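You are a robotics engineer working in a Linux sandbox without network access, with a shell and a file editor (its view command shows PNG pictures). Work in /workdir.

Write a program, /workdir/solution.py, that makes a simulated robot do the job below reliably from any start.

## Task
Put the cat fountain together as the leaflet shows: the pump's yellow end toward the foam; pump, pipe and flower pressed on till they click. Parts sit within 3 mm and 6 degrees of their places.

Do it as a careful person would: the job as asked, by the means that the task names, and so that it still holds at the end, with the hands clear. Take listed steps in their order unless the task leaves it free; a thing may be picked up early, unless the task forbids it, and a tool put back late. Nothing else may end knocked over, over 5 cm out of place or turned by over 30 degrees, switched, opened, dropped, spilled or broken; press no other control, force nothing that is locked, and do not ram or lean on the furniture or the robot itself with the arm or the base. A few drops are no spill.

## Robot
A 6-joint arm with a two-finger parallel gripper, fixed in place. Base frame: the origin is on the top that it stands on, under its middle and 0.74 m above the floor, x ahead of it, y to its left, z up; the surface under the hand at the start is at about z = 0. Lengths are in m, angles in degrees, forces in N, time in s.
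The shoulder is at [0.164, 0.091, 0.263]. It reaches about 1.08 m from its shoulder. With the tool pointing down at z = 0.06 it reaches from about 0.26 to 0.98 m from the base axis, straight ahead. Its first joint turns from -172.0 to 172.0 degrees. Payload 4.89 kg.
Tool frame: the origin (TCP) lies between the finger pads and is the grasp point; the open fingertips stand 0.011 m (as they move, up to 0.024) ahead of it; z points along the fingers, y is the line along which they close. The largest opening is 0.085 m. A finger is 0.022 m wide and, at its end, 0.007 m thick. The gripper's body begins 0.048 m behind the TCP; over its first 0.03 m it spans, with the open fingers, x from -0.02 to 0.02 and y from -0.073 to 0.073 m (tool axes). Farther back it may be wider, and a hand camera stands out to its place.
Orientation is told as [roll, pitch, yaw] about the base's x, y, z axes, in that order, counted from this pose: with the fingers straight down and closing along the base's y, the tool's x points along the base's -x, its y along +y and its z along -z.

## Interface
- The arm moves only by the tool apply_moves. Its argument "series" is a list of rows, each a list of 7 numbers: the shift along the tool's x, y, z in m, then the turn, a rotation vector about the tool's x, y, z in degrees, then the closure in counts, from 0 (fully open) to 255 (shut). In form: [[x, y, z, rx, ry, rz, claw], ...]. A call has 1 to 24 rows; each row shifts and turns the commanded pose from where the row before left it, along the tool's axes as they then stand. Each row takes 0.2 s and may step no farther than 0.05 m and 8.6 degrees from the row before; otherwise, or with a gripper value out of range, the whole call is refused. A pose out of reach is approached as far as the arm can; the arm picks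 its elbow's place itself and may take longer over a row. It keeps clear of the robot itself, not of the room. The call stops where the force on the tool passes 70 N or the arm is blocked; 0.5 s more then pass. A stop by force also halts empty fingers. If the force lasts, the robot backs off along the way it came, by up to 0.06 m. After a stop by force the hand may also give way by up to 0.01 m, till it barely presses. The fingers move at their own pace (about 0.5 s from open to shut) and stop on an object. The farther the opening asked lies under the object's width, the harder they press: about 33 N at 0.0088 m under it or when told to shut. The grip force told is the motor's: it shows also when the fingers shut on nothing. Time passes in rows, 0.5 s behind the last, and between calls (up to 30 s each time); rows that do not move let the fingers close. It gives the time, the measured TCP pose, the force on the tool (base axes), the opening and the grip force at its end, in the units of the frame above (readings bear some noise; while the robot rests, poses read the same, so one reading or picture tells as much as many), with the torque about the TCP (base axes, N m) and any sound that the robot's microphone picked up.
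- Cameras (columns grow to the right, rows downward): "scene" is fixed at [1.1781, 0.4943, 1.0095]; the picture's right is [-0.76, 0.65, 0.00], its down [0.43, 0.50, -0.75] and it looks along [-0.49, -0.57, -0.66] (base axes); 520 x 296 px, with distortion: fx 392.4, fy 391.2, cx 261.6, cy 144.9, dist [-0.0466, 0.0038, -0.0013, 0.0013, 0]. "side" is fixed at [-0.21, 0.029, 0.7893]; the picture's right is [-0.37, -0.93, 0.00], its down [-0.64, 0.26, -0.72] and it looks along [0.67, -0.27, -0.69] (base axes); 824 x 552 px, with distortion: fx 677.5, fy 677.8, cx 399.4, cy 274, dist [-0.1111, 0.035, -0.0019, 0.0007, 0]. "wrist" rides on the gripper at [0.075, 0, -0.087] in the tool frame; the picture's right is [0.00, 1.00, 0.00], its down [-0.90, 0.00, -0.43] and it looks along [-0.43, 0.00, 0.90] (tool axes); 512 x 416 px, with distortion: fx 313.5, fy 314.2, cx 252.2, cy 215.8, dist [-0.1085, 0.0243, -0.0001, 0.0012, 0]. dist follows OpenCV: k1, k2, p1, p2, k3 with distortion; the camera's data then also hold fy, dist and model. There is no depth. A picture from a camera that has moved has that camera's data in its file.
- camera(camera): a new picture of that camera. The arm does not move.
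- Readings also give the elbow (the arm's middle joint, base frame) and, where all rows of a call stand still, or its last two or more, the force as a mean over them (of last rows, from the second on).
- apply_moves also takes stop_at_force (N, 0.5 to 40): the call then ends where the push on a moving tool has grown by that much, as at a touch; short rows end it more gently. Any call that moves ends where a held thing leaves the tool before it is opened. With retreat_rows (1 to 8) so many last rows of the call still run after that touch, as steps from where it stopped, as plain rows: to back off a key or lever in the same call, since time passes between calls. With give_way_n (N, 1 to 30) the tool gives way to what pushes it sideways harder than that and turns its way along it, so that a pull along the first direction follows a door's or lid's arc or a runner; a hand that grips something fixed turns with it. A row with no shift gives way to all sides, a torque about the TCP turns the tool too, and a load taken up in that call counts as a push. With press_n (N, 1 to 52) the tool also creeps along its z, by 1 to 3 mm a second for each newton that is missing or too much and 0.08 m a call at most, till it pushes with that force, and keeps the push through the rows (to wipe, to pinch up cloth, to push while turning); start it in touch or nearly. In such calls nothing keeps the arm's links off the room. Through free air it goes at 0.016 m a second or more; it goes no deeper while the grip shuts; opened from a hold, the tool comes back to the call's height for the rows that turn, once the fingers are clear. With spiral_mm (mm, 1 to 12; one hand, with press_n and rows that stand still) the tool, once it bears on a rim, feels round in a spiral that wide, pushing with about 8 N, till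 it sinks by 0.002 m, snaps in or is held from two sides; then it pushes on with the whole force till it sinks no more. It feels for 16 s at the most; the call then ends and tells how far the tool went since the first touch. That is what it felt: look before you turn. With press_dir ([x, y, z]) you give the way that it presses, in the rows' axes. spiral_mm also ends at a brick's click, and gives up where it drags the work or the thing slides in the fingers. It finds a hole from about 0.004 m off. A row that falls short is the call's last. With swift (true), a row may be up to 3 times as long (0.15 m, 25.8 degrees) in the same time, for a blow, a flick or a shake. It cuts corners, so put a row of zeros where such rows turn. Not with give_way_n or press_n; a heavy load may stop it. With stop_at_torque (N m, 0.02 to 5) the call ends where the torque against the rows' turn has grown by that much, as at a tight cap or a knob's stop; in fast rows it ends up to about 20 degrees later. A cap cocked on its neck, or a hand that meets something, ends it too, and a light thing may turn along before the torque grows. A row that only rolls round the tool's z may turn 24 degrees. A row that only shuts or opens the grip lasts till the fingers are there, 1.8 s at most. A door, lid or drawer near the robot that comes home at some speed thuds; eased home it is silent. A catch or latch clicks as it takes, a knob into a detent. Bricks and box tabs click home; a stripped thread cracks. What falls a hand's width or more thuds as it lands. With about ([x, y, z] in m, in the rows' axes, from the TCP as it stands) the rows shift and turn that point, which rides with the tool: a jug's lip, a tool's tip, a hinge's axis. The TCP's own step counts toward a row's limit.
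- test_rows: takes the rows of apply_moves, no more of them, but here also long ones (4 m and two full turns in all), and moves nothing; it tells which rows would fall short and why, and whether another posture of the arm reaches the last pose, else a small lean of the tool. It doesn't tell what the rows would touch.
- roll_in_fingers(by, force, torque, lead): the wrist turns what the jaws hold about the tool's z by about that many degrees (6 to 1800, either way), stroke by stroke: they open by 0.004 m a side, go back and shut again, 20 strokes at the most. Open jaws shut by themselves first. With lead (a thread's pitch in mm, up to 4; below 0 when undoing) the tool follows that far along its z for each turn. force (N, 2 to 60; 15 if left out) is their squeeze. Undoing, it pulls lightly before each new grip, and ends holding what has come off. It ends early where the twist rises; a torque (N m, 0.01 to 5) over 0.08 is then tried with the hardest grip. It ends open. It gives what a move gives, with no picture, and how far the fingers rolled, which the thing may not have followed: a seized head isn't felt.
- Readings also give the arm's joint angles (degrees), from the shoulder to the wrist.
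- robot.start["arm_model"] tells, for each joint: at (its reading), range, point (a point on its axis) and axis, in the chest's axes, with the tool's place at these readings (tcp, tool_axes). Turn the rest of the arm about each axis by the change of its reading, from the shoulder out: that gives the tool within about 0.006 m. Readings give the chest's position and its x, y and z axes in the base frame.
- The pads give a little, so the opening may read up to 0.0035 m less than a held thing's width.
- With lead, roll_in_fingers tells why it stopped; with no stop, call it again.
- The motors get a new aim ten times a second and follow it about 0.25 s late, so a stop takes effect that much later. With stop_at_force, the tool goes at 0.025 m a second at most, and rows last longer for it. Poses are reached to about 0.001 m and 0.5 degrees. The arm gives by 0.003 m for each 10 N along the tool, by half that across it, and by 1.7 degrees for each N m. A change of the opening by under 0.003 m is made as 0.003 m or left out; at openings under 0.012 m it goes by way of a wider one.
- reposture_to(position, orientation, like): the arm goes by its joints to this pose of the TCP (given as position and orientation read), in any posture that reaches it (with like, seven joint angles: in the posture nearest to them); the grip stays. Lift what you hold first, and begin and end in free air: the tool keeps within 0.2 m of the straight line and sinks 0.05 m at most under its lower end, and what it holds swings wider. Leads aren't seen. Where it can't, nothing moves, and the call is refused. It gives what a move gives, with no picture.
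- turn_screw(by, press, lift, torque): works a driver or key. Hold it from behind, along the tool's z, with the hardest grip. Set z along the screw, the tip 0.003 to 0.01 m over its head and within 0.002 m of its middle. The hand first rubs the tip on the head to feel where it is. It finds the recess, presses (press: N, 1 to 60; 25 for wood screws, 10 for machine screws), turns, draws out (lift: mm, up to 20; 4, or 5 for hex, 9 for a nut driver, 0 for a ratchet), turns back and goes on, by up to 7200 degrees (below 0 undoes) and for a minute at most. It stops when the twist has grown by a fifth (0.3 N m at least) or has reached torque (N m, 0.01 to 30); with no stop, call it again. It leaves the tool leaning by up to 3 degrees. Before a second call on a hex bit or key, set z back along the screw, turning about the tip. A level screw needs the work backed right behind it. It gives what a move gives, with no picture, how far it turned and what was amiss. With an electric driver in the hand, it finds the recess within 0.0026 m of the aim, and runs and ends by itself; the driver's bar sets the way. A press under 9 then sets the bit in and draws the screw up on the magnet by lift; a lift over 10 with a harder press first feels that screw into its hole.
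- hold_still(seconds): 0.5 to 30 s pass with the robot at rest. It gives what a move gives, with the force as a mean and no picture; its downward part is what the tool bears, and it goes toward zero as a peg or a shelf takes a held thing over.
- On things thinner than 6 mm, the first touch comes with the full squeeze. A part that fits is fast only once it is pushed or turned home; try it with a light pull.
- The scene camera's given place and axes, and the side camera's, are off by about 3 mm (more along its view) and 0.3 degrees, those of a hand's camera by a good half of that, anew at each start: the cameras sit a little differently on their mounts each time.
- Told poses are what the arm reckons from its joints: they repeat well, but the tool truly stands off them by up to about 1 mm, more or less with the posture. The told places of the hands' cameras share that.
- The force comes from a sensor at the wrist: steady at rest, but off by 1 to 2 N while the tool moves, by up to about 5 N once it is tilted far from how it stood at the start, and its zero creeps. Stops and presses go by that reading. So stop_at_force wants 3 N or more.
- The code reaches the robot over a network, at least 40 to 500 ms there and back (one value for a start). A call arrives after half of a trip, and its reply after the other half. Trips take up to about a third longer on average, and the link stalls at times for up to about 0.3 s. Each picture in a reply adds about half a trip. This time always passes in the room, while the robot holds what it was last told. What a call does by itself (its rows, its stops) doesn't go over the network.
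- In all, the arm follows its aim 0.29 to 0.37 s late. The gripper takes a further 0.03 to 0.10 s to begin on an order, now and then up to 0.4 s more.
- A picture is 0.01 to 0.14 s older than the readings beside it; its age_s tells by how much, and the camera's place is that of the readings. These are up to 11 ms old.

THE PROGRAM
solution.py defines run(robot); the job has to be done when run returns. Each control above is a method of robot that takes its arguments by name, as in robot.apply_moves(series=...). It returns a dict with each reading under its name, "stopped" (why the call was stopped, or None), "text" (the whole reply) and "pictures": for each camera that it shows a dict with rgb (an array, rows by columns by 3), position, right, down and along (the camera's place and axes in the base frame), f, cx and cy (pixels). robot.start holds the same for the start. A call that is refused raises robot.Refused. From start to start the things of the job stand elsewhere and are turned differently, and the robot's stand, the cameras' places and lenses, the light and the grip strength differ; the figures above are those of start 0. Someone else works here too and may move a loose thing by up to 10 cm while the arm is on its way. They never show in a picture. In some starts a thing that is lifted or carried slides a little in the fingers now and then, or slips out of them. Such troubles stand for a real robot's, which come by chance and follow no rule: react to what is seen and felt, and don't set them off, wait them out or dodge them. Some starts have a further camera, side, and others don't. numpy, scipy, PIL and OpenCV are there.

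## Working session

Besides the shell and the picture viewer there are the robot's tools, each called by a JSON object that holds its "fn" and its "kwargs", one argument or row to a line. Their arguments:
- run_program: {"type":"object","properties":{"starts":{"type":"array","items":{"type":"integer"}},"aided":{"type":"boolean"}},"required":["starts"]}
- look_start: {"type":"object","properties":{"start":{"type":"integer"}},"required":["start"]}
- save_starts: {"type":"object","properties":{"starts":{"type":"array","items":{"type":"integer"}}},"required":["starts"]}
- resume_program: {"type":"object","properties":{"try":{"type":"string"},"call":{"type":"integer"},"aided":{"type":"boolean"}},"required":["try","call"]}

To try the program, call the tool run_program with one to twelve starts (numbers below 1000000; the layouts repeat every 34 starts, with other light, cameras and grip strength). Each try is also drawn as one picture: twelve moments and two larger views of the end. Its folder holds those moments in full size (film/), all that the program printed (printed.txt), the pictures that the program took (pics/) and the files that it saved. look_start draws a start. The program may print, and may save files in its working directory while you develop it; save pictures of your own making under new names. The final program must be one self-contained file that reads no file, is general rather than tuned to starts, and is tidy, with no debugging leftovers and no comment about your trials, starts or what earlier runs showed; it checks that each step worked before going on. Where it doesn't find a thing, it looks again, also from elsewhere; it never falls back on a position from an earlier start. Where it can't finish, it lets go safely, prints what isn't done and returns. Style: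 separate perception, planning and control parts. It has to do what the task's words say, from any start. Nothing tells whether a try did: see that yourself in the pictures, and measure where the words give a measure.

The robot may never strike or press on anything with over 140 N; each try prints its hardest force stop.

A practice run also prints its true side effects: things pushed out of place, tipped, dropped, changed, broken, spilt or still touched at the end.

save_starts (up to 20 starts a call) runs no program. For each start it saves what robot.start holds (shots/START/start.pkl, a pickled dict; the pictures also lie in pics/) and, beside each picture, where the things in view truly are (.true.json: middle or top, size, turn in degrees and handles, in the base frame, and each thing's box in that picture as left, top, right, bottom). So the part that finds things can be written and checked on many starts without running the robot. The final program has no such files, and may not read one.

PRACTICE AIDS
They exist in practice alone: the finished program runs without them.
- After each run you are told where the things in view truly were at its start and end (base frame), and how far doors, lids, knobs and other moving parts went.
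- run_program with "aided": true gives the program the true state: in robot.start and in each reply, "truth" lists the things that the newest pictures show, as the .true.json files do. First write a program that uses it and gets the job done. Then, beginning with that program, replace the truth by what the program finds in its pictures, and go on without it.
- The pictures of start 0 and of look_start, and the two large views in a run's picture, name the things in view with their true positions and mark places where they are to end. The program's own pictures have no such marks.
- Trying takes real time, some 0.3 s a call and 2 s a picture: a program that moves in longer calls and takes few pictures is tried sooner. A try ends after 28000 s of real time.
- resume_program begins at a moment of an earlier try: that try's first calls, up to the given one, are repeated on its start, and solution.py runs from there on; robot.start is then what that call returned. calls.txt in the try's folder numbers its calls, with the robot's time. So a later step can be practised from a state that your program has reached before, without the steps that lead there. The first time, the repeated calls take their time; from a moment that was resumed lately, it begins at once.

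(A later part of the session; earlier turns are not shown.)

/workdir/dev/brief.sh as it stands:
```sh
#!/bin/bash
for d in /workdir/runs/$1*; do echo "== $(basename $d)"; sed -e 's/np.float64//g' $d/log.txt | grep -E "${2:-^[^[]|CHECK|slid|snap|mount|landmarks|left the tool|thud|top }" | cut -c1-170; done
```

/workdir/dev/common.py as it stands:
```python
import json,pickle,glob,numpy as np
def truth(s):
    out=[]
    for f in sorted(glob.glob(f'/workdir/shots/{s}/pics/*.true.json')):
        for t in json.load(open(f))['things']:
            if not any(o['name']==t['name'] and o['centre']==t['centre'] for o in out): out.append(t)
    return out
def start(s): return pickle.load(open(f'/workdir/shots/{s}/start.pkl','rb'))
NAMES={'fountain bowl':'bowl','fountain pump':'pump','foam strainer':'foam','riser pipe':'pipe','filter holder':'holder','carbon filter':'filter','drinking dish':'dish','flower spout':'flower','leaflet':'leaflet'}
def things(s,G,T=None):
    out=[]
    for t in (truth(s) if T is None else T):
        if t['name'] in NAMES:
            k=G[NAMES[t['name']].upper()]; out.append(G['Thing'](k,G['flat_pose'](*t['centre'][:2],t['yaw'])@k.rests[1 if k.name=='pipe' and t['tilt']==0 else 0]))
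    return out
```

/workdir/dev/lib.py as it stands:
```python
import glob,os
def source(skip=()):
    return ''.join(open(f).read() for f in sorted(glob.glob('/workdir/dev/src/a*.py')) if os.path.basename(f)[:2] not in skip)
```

```bash
cd /workdir/dev; cat t_plan.py; ./brief.sh 023 | cut -c1-200 | head -170
```

```text
import lib,sys; A=sys.argv; exec(lib.source()); log=lambda *a:None
from common import *
import time,pickle
L=pickle.load(open('leaflets.pkl','rb')); mode=A[1]; rng=np.random.default_rng(int(A[2]))
for s in (map(int,A[3:]) if len(A)>3 else range(34)):
    rng=np.random.default_rng([int(A[2]),s])
    T=[t for t in things(s,globals()) if t.kind is not LEAFLET]; bowl=[t for t in T if t.kind is BOWL][0]
    room=Room(bowl,Thing(LEAFLET,L[s])); room.loose=[t for t in T if t is not bowl]; out=[]; t0=time.time()
    d=start(s); T0=pose(Rotation.from_euler('xyz',d['orientation'],degrees=True).as_matrix(),d['position'])@POINTING_DOWN
    for st in STEPS:
        th=[t for t in room.loose if t.kind is st.kind][0]; o=st.kind.name+':'
        if mode=='tumble' and th.kind.tumbles:
            i=rng.integers(len(th.kind.tumbles)); th.pose=flat_pose(*th.pose[:2,3],rng.uniform(0,360))@th.kind.tumbles[i]; o+=f't{i} '
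        if mode=='move':
            room.loose.remove(th)
            for _ in range(100):
                a=rng.uniform(0,6.28); p=shift(*(rng.uniform(.04,.1)*np.array([np.cos(a),np.sin(a)]),)[0]); c=shift(*th.pose[:2,3])
                w=p@c@turn(Z,rng.uniform(-25,25))@inverse(c)@th.pose; pts=moved(w,outline_points(th.kind))*(1,1,0)+.003*Z
                if Bodies(STAND+room.obstacles()).gap(np.c_[pts,np.zeros(len(pts))])>.012 and (inverse(room.leaflet.pose)@w)[1,3]>-.62: th.pose=w; break
            room.loose.append(th)
        if mode!='tumble' or th.kind.tumbles:
          for _ in range(4):
            tr,final=plan_transfer(room,th,st,[])
            if tr is None:
                src=Site(th.kind,th.pose,room.obstacles(th)); pts=moved(th.pose,outline_points(th.kind)); pts=np.c_[pts,np.zeros(len(pts))]
                near=sorted((round(Bodies(x.solids()).gap(pts)*1e3),x.kind.name) for x in room.loose+[bowl,room.leaflet] if x is not th)[:2]
                o+=f'NONE[takers {sum(bool(src.grip(h)) for h in th.kind.holds)} at {th.pose[:2,3].round(2)} stand {Bodies(STAND).gap(pts)*1e3:.0f} {near}]'; break
            a,b=th.pose@tr.hold.tool,tr.target@tr.hold.tool
            r0=free_space(room,tr.opening).route(T0,a@shift(z=-BACK_OFF))
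            room.loose.remove(th); room.held,room.hold=th,tr.hold; sp=free_space(room,0); up=plan_lift(sp,a,None)[-1]
            r=sp.route(up,(plan_peek(sp,th.kind,raised(tr.target,hover_height(th.kind,tr.target)),tr.hold) if final else lifted(b)))
            room.held=None; room.loose.append(th)
            if tr.cost>(0.8 if th.kind is not PIPE else 3.6) or not final or r is None or r0 is None: o+=f"{tr.cost:.1f}({tilt(a):.0f}/{tilt(b):.0f})"+('' if r else 'NOROUTE')+('' if r0 else 'NOROUTE0')
            if final: break
            o+='>>'; th.pose=tr.target
        if o[-1]!=':': out.append(o)
        room.loose.remove(th); room.seated[st.name]=Thing(st.kind,bowl.pose@st.seat)
    print(s,' '.join(out),round(time.time()-t0),flush=True)
== 023_start61
[0] landmarks 0.56 0.69 -0.5,-1.5,1
[24] mount [-1.18 -0.14 -2.01] [-0.35  0.17  0.01] [(0.7706240615070965), (0.574153014393014)] -1.4,-0.8,-0
[142]    > heard: snap
[147] CHECK pump [ 0.3  -0.39  0.  ] [0.   0.   0.24] 0.72 [ 4.3  -1.47 -0.04] [ -2.1  -11.8    0.09] 0.76 True
[168] held foam slid-twist [0.51 0.25 0.08] [-0.02  0.09  0.72] [0.75 0.81 0.82 0.82 0.83]
[181] CHECK foam [-0.03 -0.24  0.  ] [0.   0.   0.49] 0.74 [ 7.56 -0.42  1.4 ] [ -0.02 -26.95   0.25] 0.79 False
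pipe: the part has not met its seat
then: the arm stopped on its way (None)
pipe: the part has not met its seat
then: the arm stopped on its way (None)
pipe: the part has not met its seat
then: the arm stopped on its way (None)
pipe: the part has not met its seat
then: the arm stopped on its way (None)
pipe: the part has not met its seat
then: the arm stopped on its way (None)
pipe: the part has not met its seat
then: the arm stopped on its way (None)
pipe: the part has not met its seat
then: the arm stopped on its way (None)
pipe: the part has not met its seat
then: the arm stopped on its way (None)
pipe: the part has not met its seat
then: the arm stopped on its way (None)
pipe: the part has not met its seat
then: the arm stopped on its way (None)
Stopped: gave up on the pipe
Not done: pipe, filter holder, first filter, second filter, dish, flower
== 023_start62
[0] landmarks 0.6 0.75 6.3,0.3,-0
[29] mount [-2.27 -0.62 -2.34] [-0.05  0.39 -0.03] [(0.7533080188725748), (0.5446045103943641)] 0.0,0.6,-0
[111]    > heard: snap
[117] CHECK pump [-0.12 -0.41  0.  ] [ 0.    0.   -0.14] 0.66 [ 3.92 -2.19  0.53] [ -3.51 -11.85  -0.25] 0.77 True
[174] CHECK foam [-0.6   0.25  0.  ] [0.   0.   0.07] 0.71 [-7.77  0.3   0.11] [ 0.25 16.73 -0.07] 0.83 False
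[209] CHECK pipe [ 0.08 -0.47  0.  ] [ 0.    0.   -0.03] 0.64 [ 0.15 -0.36  1.89] [-0.18 -0.37  0.03] 0.66 False
[216] top 0.81
[220]    > heard: snap
[253] held holder slid-swung [ 0.63 -0.15 -0.09] [-0.15 -5.08  0.17] [0.52 0.8  0.52 0.77 0.8 ]
[265] CHECK filter holder [ 0.53 -0.63  0.  ] [ 0.    0.   -0.25] 0.75 [ 0.6  -0.55  0.9 ] [-0.18  0.16 -0.28] 0.77 False
[280]    > stopped in row 7: the held thing left the tool; the commanded pose is now the measured one
first filter: the arm stopped on its way (stopped in row 7: the held thing left the tool; the commanded pose is now the measured one)
then: the part has left the fingers
[303] held filter slid-swung [ 0.44 -0.33  0.26] [ 0.   -4.49  0.06] [0.56 0.77 0.56 0.69 0.78]
[320] CHECK first filter [ 0.68 -0.7   0.  ] [0.   0.   0.29] 0.79 [ 0.63 -0.85 -0.7 ] [-0.39  0.19  0.28] 0.81 False
[337]    > stopped in row 7: the held thing left the tool; the commanded pose is now the measured one
second filter: the arm stopped on its way (stopped in row 7: the held thing left the tool; the commanded pose is now the measured one)
then: the part has left the fingers
[374] CHECK second filter [ 0.75 -1.12  0.  ] [ 0.    0.   -0.25] 0.79 [ 0.79 -1.15  0.03] [-0.11 -0.17 -0.25] 0.79 False
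[408] CHECK dish [ 0.74 -0.1   0.  ] [ 0.    0.   -0.05] 0.72 [ 0.63 -0.11  0.15] [-0.05 -0.65  0.16] 0.75 False
[439]    > heard: snap
[444] CHECK flower [ 1.11 -0.78  0.  ] [0.   0.   1.26] 0.48 [ 1.03 -0.56 -1.  ] [1.45 1.03 1.38] 0.5 True
The fountain is put together.
== 023_start63
[0] landmarks 0.57 0.82 -5.2,-1.0,-0
[30] mount [-0.42  2.08 -0.51] [-0.14 -0.08  0.04] [(0.784172354155642), (0.5871887160426148)] -0.2,-0.4,-1
[79]    > heard: snap
[84] CHECK pump [-0.04  0.4  -0.  ] [ 0.    0.   -0.06] 0.66 [ 0.21  3.16 -0.49] [6.05 0.11 0.53] 0.69 True
[119] CHECK foam [ 0.34 -0.61  0.  ] [ 0.    0.   -0.45] 0.69 [ 7.31 -1.02  0.3 ] [ -0.5  -16.53  -0.34] 0.86 False
[147] held pipe slid-sag [ 0.07  0.06 -2.41] [-0.04  0.57  0.03] [0.4  0.46 0.4  0.5  0.5 ]
[155]    > heard: snap
[160] CHECK pipe [ 0.28 -0.09  0.  ] [0.   0.   0.48] 0.58 [ 0.63  0.17 -0.19] [ 0.6  -0.48 -0.14] 0.6 True
[176] held holder slid-sag [-0.13  0.07  3.99] [-0.08 -0.13 -4.6 ] [0.27 0.31 0.52 0.83 0.83]
[194] CHECK filter holder [-0.34 -0.54  0.  ] [ 0.    0.   -0.08] 0.82 [-0.39 -0.43  0.72] [-0.02 -0.15 -0.05] 0.83 False
[222] CHECK first filter [-0.32 -0.61  0.  ] [0.   0.   0.14] 0.79 [-0.28 -0.85 -1.02] [-0.86 -0.09  0.14] 0.81 False
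[252] CHECK second filter [-0.66 -0.58 -0.  ] [0.   0.   0.06] 0.76 [-0.61 -0.75 -1.05] [-0.44 -0.09  0.04] 0.78 False
[266] held dish slid-sag [-0.76  0.16  4.99] [-0.22  0.02  0.98] [0.28 0.46 0.28 0.77 0.78]
[281] held dish slid-sag [-0.63 -0.1   3.71] [0.15 0.13 3.3 ] [0.27 0.44 0.55 0.81 0.82]
[297] CHECK dish [-0.48  0.26 -0.  ] [ 0.   0.  -0.1] 0.85 [-0.49  0.29 -0.2 ] [ 0.24  0.05 -0.1 ] 0.85 False
[324]    > heard: snap
[330] CHECK flower [-0.28 -0.51  0.  ] [ 0.    0.   -0.82] 0.48 [-0.83 -0.14 -0.41] [ 2.02  2.14 -1.03] 0.51 True
The fountain is put together.
== 023_start64
[0] landmarks 0.53 0.86 -3.2,1.2,0
[27] mount [-0.83  0.16  2.57] [-0.21  0.09 -0.06] [(0.7420450880368736), (0.5564246387893065)] -0.1,-0.3,0
pump: the part has been moved
[98]    > heard: snap
[104] CHECK pump [-0.65  0.01  0.  ] [ 0.    0.   -0.78] 0.54 [-0.53  3.49 -0.78] [ 7.49 -1.1  -0.72] 0.62 True
[138] CHECK foam [0.36 0.68 0.  ] [ 0.    0.   -0.27] 0.69 [-5.59  1.21  0.43] [ 1.02 15.95 -0.53] 0.75 False
[207] CHECK pipe [2.47 0.35 0.  ] [0.   0.   0.12] 0.55 [0.39 0.33 1.34] [-0.04  1.91  0.  ] 0.6 False
[217] top 1.11
[221]    > heard: snap
[262] CHECK filter holder [-0.56  0.71  0.  ] [ 0.    0.   -0.07] 0.83 [-0.52  0.6   0.76] [ 0.12  0.1  -0.05] 0.84 False
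[294] CHECK first filter [-0.65  0.54  0.  ] [0.   0.   0.15] 0.82 [-0.71  0.69 -0.7 ] [0.5  0.22 0.14] 0.83 False
[328] CHECK second filter [-0.88  1.16 -0.  ] [0.  0.  0.2] 0.83 [-0.93  1.33 -0.61] [0.71 0.18 0.19] 0.84 False
[360] held dish slid-swung [ 0.31 -0.2   0.11] [ 0.08 -2.15 -0.28] [0.64 0.69 0.64 0.66 0.71]
[368] held dish slid-swung [-0.06  0.23 -0.39] [-0.01  2.52  0.03] [0.64 0.7  0.64 0.7  0.72]
[375] held dish slid-swung [-0.12  0.03 -0.17] [-0.05  1.61 -0.02] [0.7  0.73 0.7  0.72 0.73]
[386] CHECK dish [ 0.79  0.31 -0.  ] [0.   0.   0.22] 0.74 [ 1.72  0.01 -0.8 ] [ 0.   -0.76  0.46] 0.74 False
[418]    > heard: snap
[424] CHECK flower [-0.34 -0.67  0.  ] [ 0.    0.   -0.16] 0.68 [-0.12 -0.62  0.57] [-0.22 -0.18 -0.11] 0.69 True
The fountain is put together.
== 023_start65
[0] landmarks 0.51 0.79 3.3,4.1,-1
[28] mount [ 0.68  0.33 -0.39] [ 0.13  0.19 -0.06] [(0.8274530716272659), (0.6043928231855761)] -0.6,-0.4,0
[171]    > heard: snap
[177] CHECK pump [-0.4   0.08  0.  ] [ 0.    0.   -0.54] 0.62 [-0.28 -1.21 -1.1 ] [-2.67 -1.21  0.14] 0.67 True
[208] CHECK foam [-0.07 -0.76  0.  ] [0.   0.   0.04] 0.69 [ 6.79 -0.85  0.44] [ -0.09 -16.66   0.17] 0.86 False
[242] CHECK pipe [ 2.14 -0.16  0.  ] [0.   0.   0.32] 0.63 [-0.06 -0.3   2.29] [-0.24 -0.13  0.34] 0.69 False
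[250] top 0.91
[255]    > heard: snap
[301] CHECK filter holder [ 0.04 -0.55 -0.  ] [0.   0.   0.15] 0.85 [ 0.05 -0.48  0.71] [-0.06 -0.    0.15] 0.86 False
[332] CHECK first filter [-0.55 -0.57  0.  ] [0.  0.  0.1] 0.83 [-0.54 -0.7  -0.61] [-0.48 -0.    0.09] 0.84 False
[364] CHECK second filter [ 0.48 -0.61  0.  ] [ 0.    0.   -0.11] 0.84 [ 0.53 -0.75 -0.5 ] [-0.48 -0.19 -0.11] 0.85 False
[400] CHECK dish [-0.57  0.58  0.  ] [ 0.    0.   -0.07] 0.83 [-0.61  0.72  0.53] [-0.14 -0.11 -0.04] 0.85 False
[437]    > heard: snap
[443] CHECK flower [-0.06 -0.49 -0.  ] [ 0.    0.   -0.32] 0.7 [-0.04 -0.4   0.23] [ 0.03 -0.06 -0.31] 0.7 True
The fountain is put together.
== 023_start66
[0] landmarks 0.5 0.82 -2.4,-1.9,1
[32] mount [ 0.15 -1.47 -1.19] [ 0.19 -0.05  0.  ] [(0.7886346399986935), (0.5743282503928874)] 0.1,-0.2,0
[117]    > heard: snap
[123] CHECK pump [0.24 0.06 0.  ] [0.   0.   0.15] 0.64 [ 5.43  1.25 -0.74] [  2.33 -11.77   0.64] 0.76 True
[160] CHECK foam [ 0.19 -0.41  0.  ] [0.   0.   0.55] 0.72 [-6.66 -0.55  0.78] [ 0.03 16.46  0.32] 0.88 False
[197] CHECK pipe [0.57 0.31 0.  ] [ 0.    0.   -0.23] 0.65 [-0.51  0.22  2.09] [-0.15 -0.02  0.12] 0.68 False
[207] top 1.31
[211]    > heard: snap
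[249] held holder slid-swung [ 0.64  0.1  -0.23] [-0.05 -5.23 -0.33] [0.51 0.81 0.52 0.78 0.81]
[263] CHECK filter holder [-0.21  0.85  0.  ] [ 0.    0.   -0.03] 0.8 [-0.13  0.78  0.71] [ 0.06  0.2  -0.02] 0.81 False
[299] CHECK first filter [ 0.32 -1.12  0.  ] [0.   0.   0.04] 0.8 [ 0.39 -1.22 -0.67] [-0.24 -0.26  0.05] 0.81 False
[334] CHECK second filter [-0.02  0.93  0.  ] [ 0.    0.   -0.01] 0.78 [ 0.01  1.07 -0.57] [ 0.51 -0.14 -0.02] 0.79 False
[372] CHECK dish [ 0.12 -0.55  0.  ] [ 0.    0.   -0.12] 0.79 [ 0.18 -0.56  0.09] [-0.03  0.41 -0.19] 0.8 False
[411]    > heard: snap
[417] CHECK flower [ 0.45 -0.33  0.  ] [ 0.    0.   -0.32] 0.53 [ 0.51 -3.81 -2.23] [-11.4    0.25  -0.78] 0.56 True
The fountain is put together.
== 023_start67
[0] landmarks 0.64 0.8 4.2,-0.0,-0
bowl: the bowl is not where it seemed to be
[47] mount [-0.79  0.07  1.35] [-0.01 -0.01  0.04] [(0.704281786246424), (0.514998746985716)] 0.1,0.1,-0
[183]    > heard: snap
[189] CHECK pump [-0.06 -0.16 -0.  ] [ 0.    0.   -0.72] 0.6 [ 1.25  5.3  -0.78] [11.53 -2.59  0.42] 0.72 True
[219] CHECK foam [-0.22  0.35  0.  ] [0.   0.   0.21] 0.65 [6.97 0.33 0.48] [ -0.19 -16.59   0.3 ] 0.86 False
[290] CHECK pipe [ 1.15 -0.01  0.  ] [0.   0.   0.02] 0.54 [-1.08 -0.14  2.75] [-0.16 -0.52 -0.08] 0.63 False
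[297] top 1.11
[302]    > heard: snap
[341] CHECK filter holder [0.28 0.17 0.  ] [0.   0.   0.32] 0.78 [ 0.22 -0.    1.07] [ 0.03 -0.23  0.26] 0.8 False
[374] CHECK first filter [0.93 0.69 0.  ] [0. 0. 0.] 0.83 [ 0.95  0.8  -0.49] [ 0.39 -0.08  0.01] 0.84 False
[408] CHECK second filter [ 0.25 -0.17  0.  ] [0.   0.   0.23] 0.81 [ 0.31 -0.09 -0.42] [ 0.31 -0.27  0.24] 0.81 False
[442] CHECK dish [-0.02 -0.49  0.  ] [0.   0.   0.01] 0.76 [-0.1  -0.5  -0.06] [ 0.1  -0.48  0.17] 0.78 False
[474]    > heard: snap
[480] CHECK flower [-0.44 -1.07 -0.  ] [ 0.    0.   -0.13] 0.71 [-0.29 -0.71  0.95] [ 0.27  0.03 -0.14] 0.72 True
The fountain is put together.
== 023_start68
[0] landmarks 0.5 0.8 4.0,3.8,-1
[34] mount [-0.91 -0.18  1.64] [-0.36  0.19  0.02] [(0.7391979418342296), (0.5333021877946899)] 0.4,0.4,1
[317]    > heard: snap
[324] CHECK pump [ 0.12 -0.1   0.  ] [0.   0.   0.44] 0.55 [ 4.38  1.07 -0.51] [  1.99 -10.06   0.61] 0.65 True
[364] CHECK foam [-0.63 -0.09  0.  ] [ 0.    0.   -0.27] 0.62 [ 6.62 -0.18  0.12] [ -0.52 -16.33  -0.43] 0.8 False
[538] CHECK pipe [1.36 0.47 0.  ] [ 0.   0.  -0.1] 0.57 [-0.72  0.31  1.6 ] [-0.2   0.57  0.07] 0.62 False
[548] top 0.81
[554]    > heard: snap
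[602] CHECK filter holder [-0.42 -0.09  0.  ] [0.   0.   0.31] 0.8 [-0.43 -0.    0.58] [-0.02  0.01  0.31] 0.81 False
[644] CHECK first filter [0.33 0.21 0.  ] [0.   0.   0.21] 0.8 [ 0.34  0.07 -0.72] [-0.48  0.02  0.19] 0.81 False
[683] CHECK second filter [-0.79 -0.03  0.  ] [ 0.    0.   -0.03] 0.81 [-0.8   0.09 -0.58] [ 0.4  -0.   -0.03] 0.82 False
[724] CHECK dish [-0.58  0.01  0.  ] [0.   0.   0.09] 0.75 [-0.9  -0.38  0.77] [-0.36  0.31  0.21] 0.74 False
[767]    > heard: snap
[774] CHECK flower [ 0.08 -0.19  0.  ] [0.   0.   0.39] 0.62 [ 0.02 -0.5  -0.38] [-0.64 -0.12  0.46] 0.62 True
The fountain is put together.
== 023_start69
[0] landmarks 0.5 0.67 14.1,5.4,-2
[27] mount [-0.46 -0.46  2.48] [-0.13  0.14  0.03] [(0.6920580190703184), (0.5155362461169984)] -0.5,-0.4,0
[124] held pump slid-sag [ 0.62 -0.2  -0.53] [ 0.02  1.69 -0.39] [0.5  0.58 0.53 0.63 0.69]
[139]    > heard: snap
[145] CHECK pump [-0.97 -0.23  0.  ] [0.   0.   0.08] 0.49 [-0.2  -0.44 -1.2 ] [-0.68 -2.4  -0.19] 0.54 True
[160] held foam slid-swung [-0.1  -0.26  0.02] [ 0.01 -2.37 -0.01] [0.75 0.84 0.74 0.76 0.83]
[170] held foam slid-swung [-0.3   0.06 -0.12] [ 0.    1.95 -0.01] [0.65 0.74 0.65 0.71 0.8 ]
[181] CHECK foam [-0.48 -0.08 -0.  ] [ 0.    0.   -0.03] 0.7 [-7.68  0.02  0.22] [ 0.06 16.75 -0.02] 0.83 False
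[223] CHECK pipe [-0.15  0.99  0.  ] [0.   0.   0.04] 0.38 [-2.32  1.07  1.74] [0.12 0.18 0.01] 0.42 False
[233] top 0.61
[239]    > heard: snap
```

```bash
cd /workdir/dev; cat src/a8_scout.py; cat src/a4b_eye.py
```

```text
# ======================================================================================
# Control: looking
# ======================================================================================

class Scout:
    """Carries the hand camera about, and keeps the record of the room up to date."""

    def __init__(self, robot, arm):
        self.robot, self.arm = robot, arm
        self.mount = inverse(arm.tool) @ told_camera(robot.start["pictures"]["wrist"])
        self.room = None
        self.phantoms = []
        self.leaflet_views = []

    def shoot(self):
        picture = self.robot.camera(camera="wrist")["pictures"]["wrist"]
        view = View(picture, self.arm.tool @ self.mount, self.arm.tool, self.arm.opening)
        if self.room and self.room.held:
            self.room.held.pose = self.arm.tool @ inverse(self.room.hold.tool)
        log_view(self, picture, view)  #dev
        return view

    def space(self):
        return free_space(self.room, self.arm.asked_opening())

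    def travel(self, goal):
        route = self.space().route(self.arm.aim, goal)
        if route is None:
            raise Setback("there is no clear way")
        self.arm.follow(route)

    def look_at(self, point, span, subject=None, unlike=()):
        """A picture of a point from about this far, or None if the camera cannot get there."""
        space = self.space()
        for scale in (1.0, 0.8, 1.25):
            for tool in viewpoints(self.room, space, self.arm.aim, point, scale * span, subject, unlike)[:3]:
                route = space.route(self.arm.aim, tool)
                if route:
                    self.arm.follow(route)
                    return self.shoot()
        return None

    def find_room(self):
        """Finds the bowl and the leaflet by the fixed cameras, else by turning the hand where it is."""
        pictures = self.robot.start["pictures"]
        views = [View(picture, told_camera(picture)) for name, picture in pictures.items() if name != "wrist"]
        home = self.arm.aim
        for yaw in (0, 70, 140, -70, -140, None):
            landmarks = find_landmarks(views)
            if landmarks:
                self.room = Room(*landmarks)
                return
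            if yaw is not None and Space([], WIDEST).least_clearance(home, home @ turn(Z, yaw)) > 0:
                self.arm.move(home @ turn(Z, yaw))
                views.append(self.shoot())
                self.arm.move(home)
        raise Setback("the bowl and the leaflet were not found")

    def measure_bowl(self):
        """Looks at the empty bowl from several sides, which also tells how the camera sits on the hand."""
        room, views = self.room, []
        for span in (0.27, 0.22, 0.36, 0.19):
            centre = moved(room.bowl.pose, (0, 0, 0.04))
            view = self.look_at(centre, span, room.bowl, [view.tool for view in views])
            if view is None:
                raise Setback("the bowl cannot be looked at")
            found = Overhead(view, centre, 0.25, 0.002, room.screens(room.bowl)).find(BOWL)
            log("bowl", [round(float(f.score), 2) for f in found], found and off_truth(BOWL, found[0].pose))  #dev
            if found and found[0].score > 0.3:
                views = [other for other in views if distance(found[0].pose, room.bowl.pose) < 0.012] + [view]
                room.bowl.pose = levelled(found[0].pose)
        if len(views) < 2:
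            raise Setback("the bowl is not where it seemed to be")
        screens = room.screens(room.bowl)
        fits = [calibrate(views, Thing(BOWL, room.bowl.pose @ turn(Z, yaw)), screens) for yaw in (0, 180)]
        correction, found = max(fits, key=lambda fit: fit[1].score)
        log("mount", correction[:3, 3] * 1e3, rotation_vector(correction), [f[1].score for f in fits], off_truth(BOWL, found.pose))  #dev
        self.mount, room.bowl.pose = self.mount @ correction, found.pose

    def search(self, near, spread, lost=None):
        """Looks over the table, from a point outward, until a lost kind, or else all that is missing, is found."""
        room, known, sightings = self.room, list(self.room.loose), []

        def is_over():
            return lost not in room.missing() if lost else not room.missing()

        for span in (0.28,) if lost else (0.42, 0.28):
            coverage = Coverage(room, near, spread)
            while (point := coverage.next_point(span)) is not None:
                view = self.look_at(point, span)
                if view is None:
                    continue
                self.track_leaflet(view)
                coverage.cover(view, span)
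                room.loose = list(known)
                sightings += self.weighed(spot_parts(view, room, point))
                clear = room.admit(sightings)
                log("missing", [k.name for k in room.missing()], clear)  #dev
                if clear and is_over():
                    return
            if is_over():
                return

    def search_perches(self, kind, near):
        """Looks for a fallen part in the bowl, and on and against the other parts."""
        room, best = self.room, (0.0, None)
        for perch in sorted([room.bowl] + room.loose, key=lambda thing: distance(thing.pose, near)):
            view = self.look_at(moved(perch.pose, (0, 0, 0.03)), 0.28, perch)
            if view:
                best = max([best] + self.weighed(spot_perched(view, room, kind, perch)), key=lambda pair: pair[0])
            if best[0] > 0.6:
                break
        if best[0] > 0.35:
            room.loose.append(best[1])

    def weighed(self, sightings):
        """A sighting counts for less where an earlier one has come to nothing."""
        def doubts(thing):
            return sum(other.kind is thing.kind and distance(other.pose, thing.pose) < 0.02 for other in self.phantoms)

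        return [(score * 0.7 ** doubts(thing), thing) for score, thing in sightings]

    def confirm(self, thing):
        """Measures a loose part from where the hand is, and tells whether it lies just as it did before."""
        before, found = thing.pose, measure_lying(self.shoot(), self.room, thing)
        if found.score < 0.85 * thing.kind.plain:
            self.room.loose.remove(thing)
            self.phantoms.append(thing)
            raise Setback("the part is not where it was seen")
        thing.pose = found.pose
        if distance(before, thing.pose) > 0.012 or turn_between(before, thing.pose) > 12:
            raise Setback("the part has been moved")
        return distance(before, thing.pose) < 0.0025 and turn_between(before, thing.pose) < 3

    def track_leaflet(self, view):
        """Makes the leaflet's pose more exact with the first few pictures that show it."""
        if len(self.leaflet_views) < 5 and share_seen(view, LEAFLET.shape, self.room.leaflet.pose) > 0.1:
            self.leaflet_views.append(view)
            self.room.leaflet.pose = measure_leaflet(self.leaflet_views, self.room)

    def track_fountain(self, view, rough=False):
        """Follows the bowl in a picture, if it shows there; tells whether it stands where it stood."""
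        before, found = self.room.bowl.pose, measure_fountain(view, self.room, self.room.bowl.pose, rough)
        if found and found.score < 0.3:
            found = max(found, find_fountain(view, self.room) or found, key=lambda sighting: sighting.score)
            if found.score < 0.3:
                return False
        if found:
            self.room.move_fountain(found.pose)
        return distance(before, self.room.bowl.pose) < 0.008

    def review_fountain(self):
        """Looks at the bowl from farther off, and from other sides if need be."""
        room, tools = self.room, []
        for span in (0.26, 0.34, 0.42):
            view = self.look_at(moved(room.bowl.pose, (0, 0, 0.07)), span, room.bowl, tools)
            if view and (self.track_fountain(view) or self.track_fountain(view)):
                return view
            tools.append(self.arm.aim)
        raise Setback("the bowl was not found again")


# ======================================================================================
# Perception: the record of the room
# ======================================================================================

class Room:
    """What is known of the things on the table, and of the one in the hand."""

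    def __init__(self, bowl, leaflet):
        self.bowl, self.leaflet = bowl, leaflet
        self.loose, self.seated = [], {}
        self.held, self.hold = None, None
        self.fallen = set()
        self.berth = 0.012  # the extra distance that is kept from the leaflet

    def rests(self, kind):
        """The ways in which a kind may lie now."""
        return kind.rests + (kind.tumbles if kind in self.fallen else [])

    def fountain(self):
        return [self.bowl] + list(self.seated.values())

    def move_fountain(self, bowl_pose):
        before, self.bowl.pose = inverse(self.bowl.pose), levelled(bowl_pose)
        for thing in self.seated.values():
            thing.pose = self.bowl.pose @ before @ thing.pose

    def seat(self, step):
        """Where a step's part belongs: square with the bowl, and centred by the part that takes it."""
        seat = self.bowl.pose @ step.seat
        for base in STEPS:
            if base.name == step.base:
                seat[:2, 3] = (self.seated[base.name].pose @ inverse(base.seat) @ step.seat)[:2, 3]
        return seat

    def is_seat(self, step, where):
        """Whether a step's part at this pose is in its place, or only lacks the press that makes it click."""
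        error = inverse(nearest_variant(step.kind, self.bowl.pose @ step.seat, where)) @ where
        points = outline_points(step.kind)
        rise = (moved(error, points) - points)[:, 2].max()
        return (np.linalg.norm(error[:2, 3]) < 0.0028 and turn_between(error, np.eye(4)) < 5
                and rise < (0.0045 if step.kind.knob else 0.0035))

    def missing(self):
        """The kinds of the parts whose places are not known."""
        kinds = [step.kind for step in STEPS if step.name not in self.seated]
        for thing in self.loose + ([self.held] if self.held else []):
            kinds.remove(thing.kind)
        return kinds

    def fixtures(self):
        """The leaflet, the wall behind it and the wall of the corner to its left."""
        walls = Solid.box((-3, 0.08, 0), (3, 1, 3)), Solid.box((-3, -3, 0), (-0.72, 1, 3))
        return ([solid.at(self.leaflet.pose, self.berth) for solid in LEAFLET.shape.solids]
                + [wall.at(self.leaflet.pose) for wall in walls])

    def obstacles(self, but=None):
        solids = self.fixtures() + [solid for thing in self.fountain() if thing is not but for solid in thing.solids()]
        return solids + [solid.at(thing.pose, 0.004) for thing in self.loose if thing is not but
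                         for solid in thing.kind.shape.solids]

    def screens(self, but=None):
        """The solids that can hide something."""
        things = [self.leaflet] + self.fountain() + self.loose + ([self.held] if self.held else [])
        stand = [solid.at(np.eye(4), 0.005) for solid in STAND]
        return stand + [solid for thing in things if thing is not but for solid in thing.solids()]

    def cells(self, size):
        """Points of the table in front of the leaflet, as far as the arm reaches."""
        grid = np.array(list(itertools.product(np.arange(-0.56, 0.57, size), np.arange(-0.7, 0.01, size), [0.0])))
        grid = moved(self.leaflet.pose, grid)
        radius = np.linalg.norm(grid[:, :2] - SHOULDER[:2], axis=1)
        return grid[(radius > 0.17) & (radius < 1.08)]

    def spots(self):
        """Places to put a part down: well inside the table."""
        cells = self.cells(0.05)
        x, y, _ = moved(inverse(self.leaflet.pose), cells).T
        return cells[(np.abs(x) < 0.34) & (y > -0.61) & (y < -0.15), :2]

    def has_space_for(self, thing, but=None):
        """Whether a thing could lie there: on the table, and not where another one is."""
        x, y = (inverse(self.leaflet.pose) @ thing.pose)[:2, 3]
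        footprint = moved(thing.pose, outline_points(thing.kind))[:, :2]
        points = np.array([(*point, z, 0.0) for point in footprint for z in (0.002, 0.006)])
        others = [solid for other in self.fountain() + self.loose if other is not but for solid in other.solids()]
        return abs(x) < 0.65 and -0.8 < y < 0.08 and Bodies(STAND + others).gap(points) > -0.0015

    def admit(self, sightings):
        """Records the best of these (score, thing) pairs for the parts that are missing; tells if all were clear."""
        clear = True
        for score, thing in sorted(sightings, key=lambda sighting: -sighting[0] / sighting[1].kind.plain):
            if score > thing.kind.plain and thing.kind in self.missing() and self.has_space_for(thing):
                self.loose.append(thing)
                clear = clear and score > thing.kind.plain + 0.13
        return clear


def find_landmarks(views):
    """The bowl and the leaflet that stands behind it, as things; None if either does not show."""
    bowls = [found for view in views for found in Overhead(view, (0.3, 0.0), 1.0, 0.004, STAND).find(BOWL)]
    bowl = max(bowls, key=lambda found: found.score, default=Found(np.eye(4), 0.0))
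    leaflet = Found(np.eye(4), 0.0)
    for view in views:
        for found in Overhead(view, bowl.pose[:2, 3], 0.9, 0.008).find(LEAFLET, 10):
            x, y = (inverse(found.pose) @ bowl.pose)[:2, 3]
            if abs(x) < 0.5 and -0.7 < y < -0.12 and inverse(found.pose)[1, 3] < -0.25 and found.score > leaflet.score:
                leaflet = found
    log("landmarks", bowl.score, leaflet.score, off_truth(BOWL, bowl.pose))  #dev
    if bowl.score < 0.22 or leaflet.score < 0.3:
        return None
    return Thing(BOWL, levelled(bowl.pose)), Thing(LEAFLET, levelled(leaflet.pose))


def calibrate(views, thing, solids):
    """How the hand camera's place is to be corrected, and a thing's pose, from views all round the thing."""
    def sight(view):
        return Sight(view, thing.kind.shape,
                     lambda x: inverse(view.camera @ nudge(x[3:])) @ thing.pose @ flat_pose(*x[:3]),
                     view.blockers(solids))

    fit = fit_edges([sight(view) for view in views], (0.003, 0.003, 1.5, 0.002, 0.002, 0.003, 0.2, 0.2, 0.2), 12.0)
    return nudge(fit.x[3:]), Found(thing.pose @ flat_pose(*fit.x[:3]), fit.score)


def measure_leaflet(views, room):
    """The leaflet's pose from pictures that each show a piece of its outline."""
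    def sight(view):
        return Sight(view, LEAFLET.shape, lambda x: inverse(view.camera) @ room.leaflet.pose @ flat_pose(*x),
                     view.blockers(room.screens(room.leaflet)))

    fit = fit_edges([sight(view) for view in views], (0.01, 0.01, 1.0), 24.0, 1.5)
    log("leaflet", fit.x * (1e3, 1e3, 1), fit.score, fit.count)  #dev
    return room.leaflet.pose @ flat_pose(*fit.x) if fit.score > 0.6 and fit.count > 30 else room.leaflet.pose


def spot_parts(view, room, centre):
    """Sightings of the missing parts round a point, as (score, thing) pairs."""
    overhead = Overhead(view, centre, 0.45, 0.002, room.screens())
    sightings = [(found.score, Thing(kind, found.pose)) for kind in set(room.missing())
                 for found in overhead.find(kind, 4, room.rests(kind))]
    log("spot", [(t.kind.name, round(float(s), 2), off_truth(t.kind, t.pose)) for s, t in sightings if s > 0.75 * t.kind.plain])  #dev
    return sightings


def spot_perched(view, room, kind, perch):
    """Sightings of a fallen part on or against another thing, as (score, thing) pairs."""
    overhead = Overhead(view, perch.pose[:2, 3], perch.kind.radius + 0.07, 0.002, STAND)
    twins = [thing for thing in room.fountain() + room.loose if thing.kind is kind]
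    sightings = []
    for rest, height in itertools.product(room.rests(kind), (0.006, 0.055, 0.07) if perch is room.bowl else [0.008]):
        for guess in overhead.candidates(kind.anywhere, raised(rest, height), 2 + len(twins)):
            found = measure_perched(view, room, Thing(kind, guess), 0.016)
            if all(distance(found.pose, twin.pose) > 0.014 for twin in twins):
                sightings.append((found.score, Thing(kind, found.pose, perched=True)))
    log("perched", perch.kind.name, [(round(float(s), 2), off_truth(kind, t.pose), round(t.pose[2, 3] * 1e3), round(angle_between(t.pose[:3, 2], Z))) for s, t in sorted(sightings, key=lambda p: -p[0])[:4]])  #dev
    return sightings


def measure_perched(view, room, thing, doubt):
    """As measure_askew, but the score also counts the colours, and how much of the part shows."""
    screens = STAND + (room.bowl.solids() if thing.pose[2, 3] < 0.05 else [])
    where, score = measure_askew(view, thing, screens, doubt)
    return Found(where, score * plainness(view, thing.kind.anywhere.shape, where, screens))


def measure_lying(view, room, thing):
    """A loose part's pose from a close picture. Nearby fits compete, as it may have been nudged or turned."""
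    if thing.perched:
        log("lying perched", measure_perched(view, room, thing, 0.006).score, off_truth(thing.kind, measure_perched(view, room, thing, 0.006).pose))  #dev
        return measure_perched(view, room, thing, 0.006)
    kind, screens = thing.kind, room.screens(thing)
    best = recognise(view, kind.shape, thing.pose, LYING, screens)
    rests = room.rests(kind) if best.score < 0.5 or kind in room.fallen else [kind.rest_like(thing.pose)]
    for found in Overhead(view, thing.pose[:2, 3], 0.16, 0.0015, screens).find(kind, 3, rests):
        possible = distance(found.pose, thing.pose) < 0.13 and room.has_space_for(Thing(kind, found.pose), thing)
        if possible and found.score > best.score + 0.05:
            best = Found(nearest_variant(kind, found.pose, thing.pose), found.score)
    log("lying", kind.name, best.score, off_truth(kind, best.pose), distance(best.pose, thing.pose) * 1e3)  #dev
    return best


def measure_held(view, room, expected):
    """The pose of the part in the fingers, and whether it has slid from where it is expected.

    Depth is hard to see, so each freer account has to earn its freedom by a better fit.
    """
    thing, closing = room.held, view.tool[:3, 1]
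    shape = thing.kind.shape
    if thing.kind.soft:
        across = abs(closing @ expected[:3, 1]) > 0.7
        shape = foam_shape(width=view.opening) if across else foam_shape(thickness=view.opening)
    level = unit(cross(closing, -Z))
    pads = moved(view.tool, (0.0, 0.0, tip_reach(room.hold.width) - PAD))
    pivot = pose(np.column_stack([level, closing, cross(level, closing)]), pads)
    swing = 0.03 if thing.kind.large else 0.08
    accounts = (((0.001, 0.0007, 0.0004, 0.3, 0.6, 0.6), 9.0, 0.0),      # held fast
                ((0.0007, 0.0007, 0.0004, 0.3, 4.0, 0.6), 24.0, swing),  # swung about the line of the jaws
                ((0.0007, 0.0007, 0.0004, 0.3, 0.6, 5.0), 20.0, 0.06),   # twisted about the vertical
                ((0.0007, 0.0007, 0.005, 0.4, 1.0, 4.0), 30.0, 0.07),    # sagged under its weight
                ((0.004, 0.001, 0.005, 1.5, 8.0, 4.0), 30.0, 0.15))      # pushed askew
    screens = room.screens(thing)
    fits = [refit(view, shape, expected, sigma, screens, pivot, reach, 1.6) for sigma, reach, _ in accounts]
    best = int(np.argmax([found.score - handicap for found, (*_, handicap) in zip(fits, accounts)]))
    if fits[best].score < 0.35:
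        guesses = [pivot @ turn(Y, angle) @ inverse(pivot) @ expected for angle in range(-90, 91, 10)]
        swung = max((refit(view, shape, guess, (0.004, 0.0007, 0.004, 0.4, 4.0, 1.0), screens, pivot, 30.0, 1.6)
                     for guess in guesses), key=lambda found: found.score * share_seen(view, shape, found.pose, screens))
        log("far swing", swung.score, fits[best].score, (inverse(pivot) @ swung.pose @ inverse(expected) @ pivot)[:3, 3] * 1e3, rotation_vector(inverse(pivot) @ swung.pose @ inverse(expected) @ pivot))  #dev
        if swung.score > max(0.35, fits[best].score + 0.15):
            return swung, True
    c = inverse(pivot) @ fits[best].pose @ inverse(expected) @ pivot  #dev
    log("held", thing.kind.name, ["fast", "slid-swung", "slid-twist", "slid-sag", "slid-free"][best], c[:3, 3] * 1e3, rotation_vector(c), np.array([f.score for f in fits]))  #dev
    return fits[best], best > 0


def measure_fountain(view, room, guess, rough=False):
    """The bowl's pose, judged by all that is in it too; None where too little of it shows.

    A mere strip of the rim tells little, so it only trims the guess, unless that is rough.
    """
    before = inverse(view.camera) @ guess
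    change = guess @ inverse(room.bowl.pose)

    def sight(thing):
        after = inverse(room.bowl.pose) @ thing.pose
        others = [solid.at(change) for other in room.fountain() if other is not thing for solid in other.solids()]
        others += room.held.solids() if room.held else []
        return Sight(view, thing.kind.shape, lambda x: before @ flat_pose(*x) @ after, view.blockers(others))

    sights = [sight(thing) for thing in room.fountain()]
    fit = fit_edges(sights, (0.0007, 0.0007, 0.3, 0.0003), 4.0)
    if rough or fit.count > 250:
        fit = fit_edges(sights, (0.003, 0.003, 1.5, 0.0003), 12.0)
    log("fountain", fit.x * [1e3, 1e3, 1, 1e3], fit.score, fit.count, off_truth(BOWL, guess @ flat_pose(*fit.x[:3])))  #dev
    return Found(guess @ flat_pose(*fit.x[:3]), fit.score) if fit.count >= 70 else None


def find_fountain(view, room):
    """The bowl's pose after it has been moved; None if it does not show."""
    cover = room.seated.get("dish", room.bowl)
    rest = shift(z=cover.pose[2, 3])
    overhead = Overhead(view, cover.pose[:2, 3], 0.25, 0.002, room.held.solids() if room.held else [])
    guesses = [levelled(guess) @ turn(Z, yaw) for guess in overhead.candidates(cover.kind, rest, 3) for yaw in (0, 180)]
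    found = [measure_fountain(view, room, guess, True) for guess in guesses if turn_between(guess, room.bowl.pose) < 90]
    return max(filter(None, found), default=None,
               key=lambda sighting: sighting.score + 0.15 * (distance(sighting.pose, room.bowl.pose) < 0.008))


def measure_flat(view, room, thing, seat):
    """The pose of a part that lies flat on its seat."""
    sigma = (0.0015, 0.0015, 0.0003, 0.1, 0.1, min(5.0, np.degrees(0.0025 / thing.kind.radius)))
    where, score = refit(view, thing.kind.shape, seat, sigma, room.screens(thing), reach=16.0, slack=1.3)
    return Found(raised(levelled(where), seat[2, 3]), score)


def measure_askew(view, thing, screens, doubt=0.006):
    """The pose of a part that may lean on something, with its edges up to about this far higher or lower."""
    middle = shift(*thing.kind.shape.samples[:, :3].mean(axis=0))
    lean = min(20.0, np.degrees(doubt / thing.kind.radius))
    level_axes = np.eye(3)[np.argsort(np.abs(thing.pose[2, :3]))[:2]]
    guesses = [thing.pose] + [thing.pose @ middle @ turn(axis, angle) @ inverse(middle)
                              for axis in level_axes for angle in (lean, -lean)]
    sigma = (0.003, 0.003, doubt / 3, lean / 3, lean / 3, 4.0)
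    return max((refit(view, thing.kind.shape, guess, sigma, screens, pose(position=(guess @ middle)[:3, 3]), 16.0, 1.3)
                for guess in guesses), key=lambda found: found.score)
```

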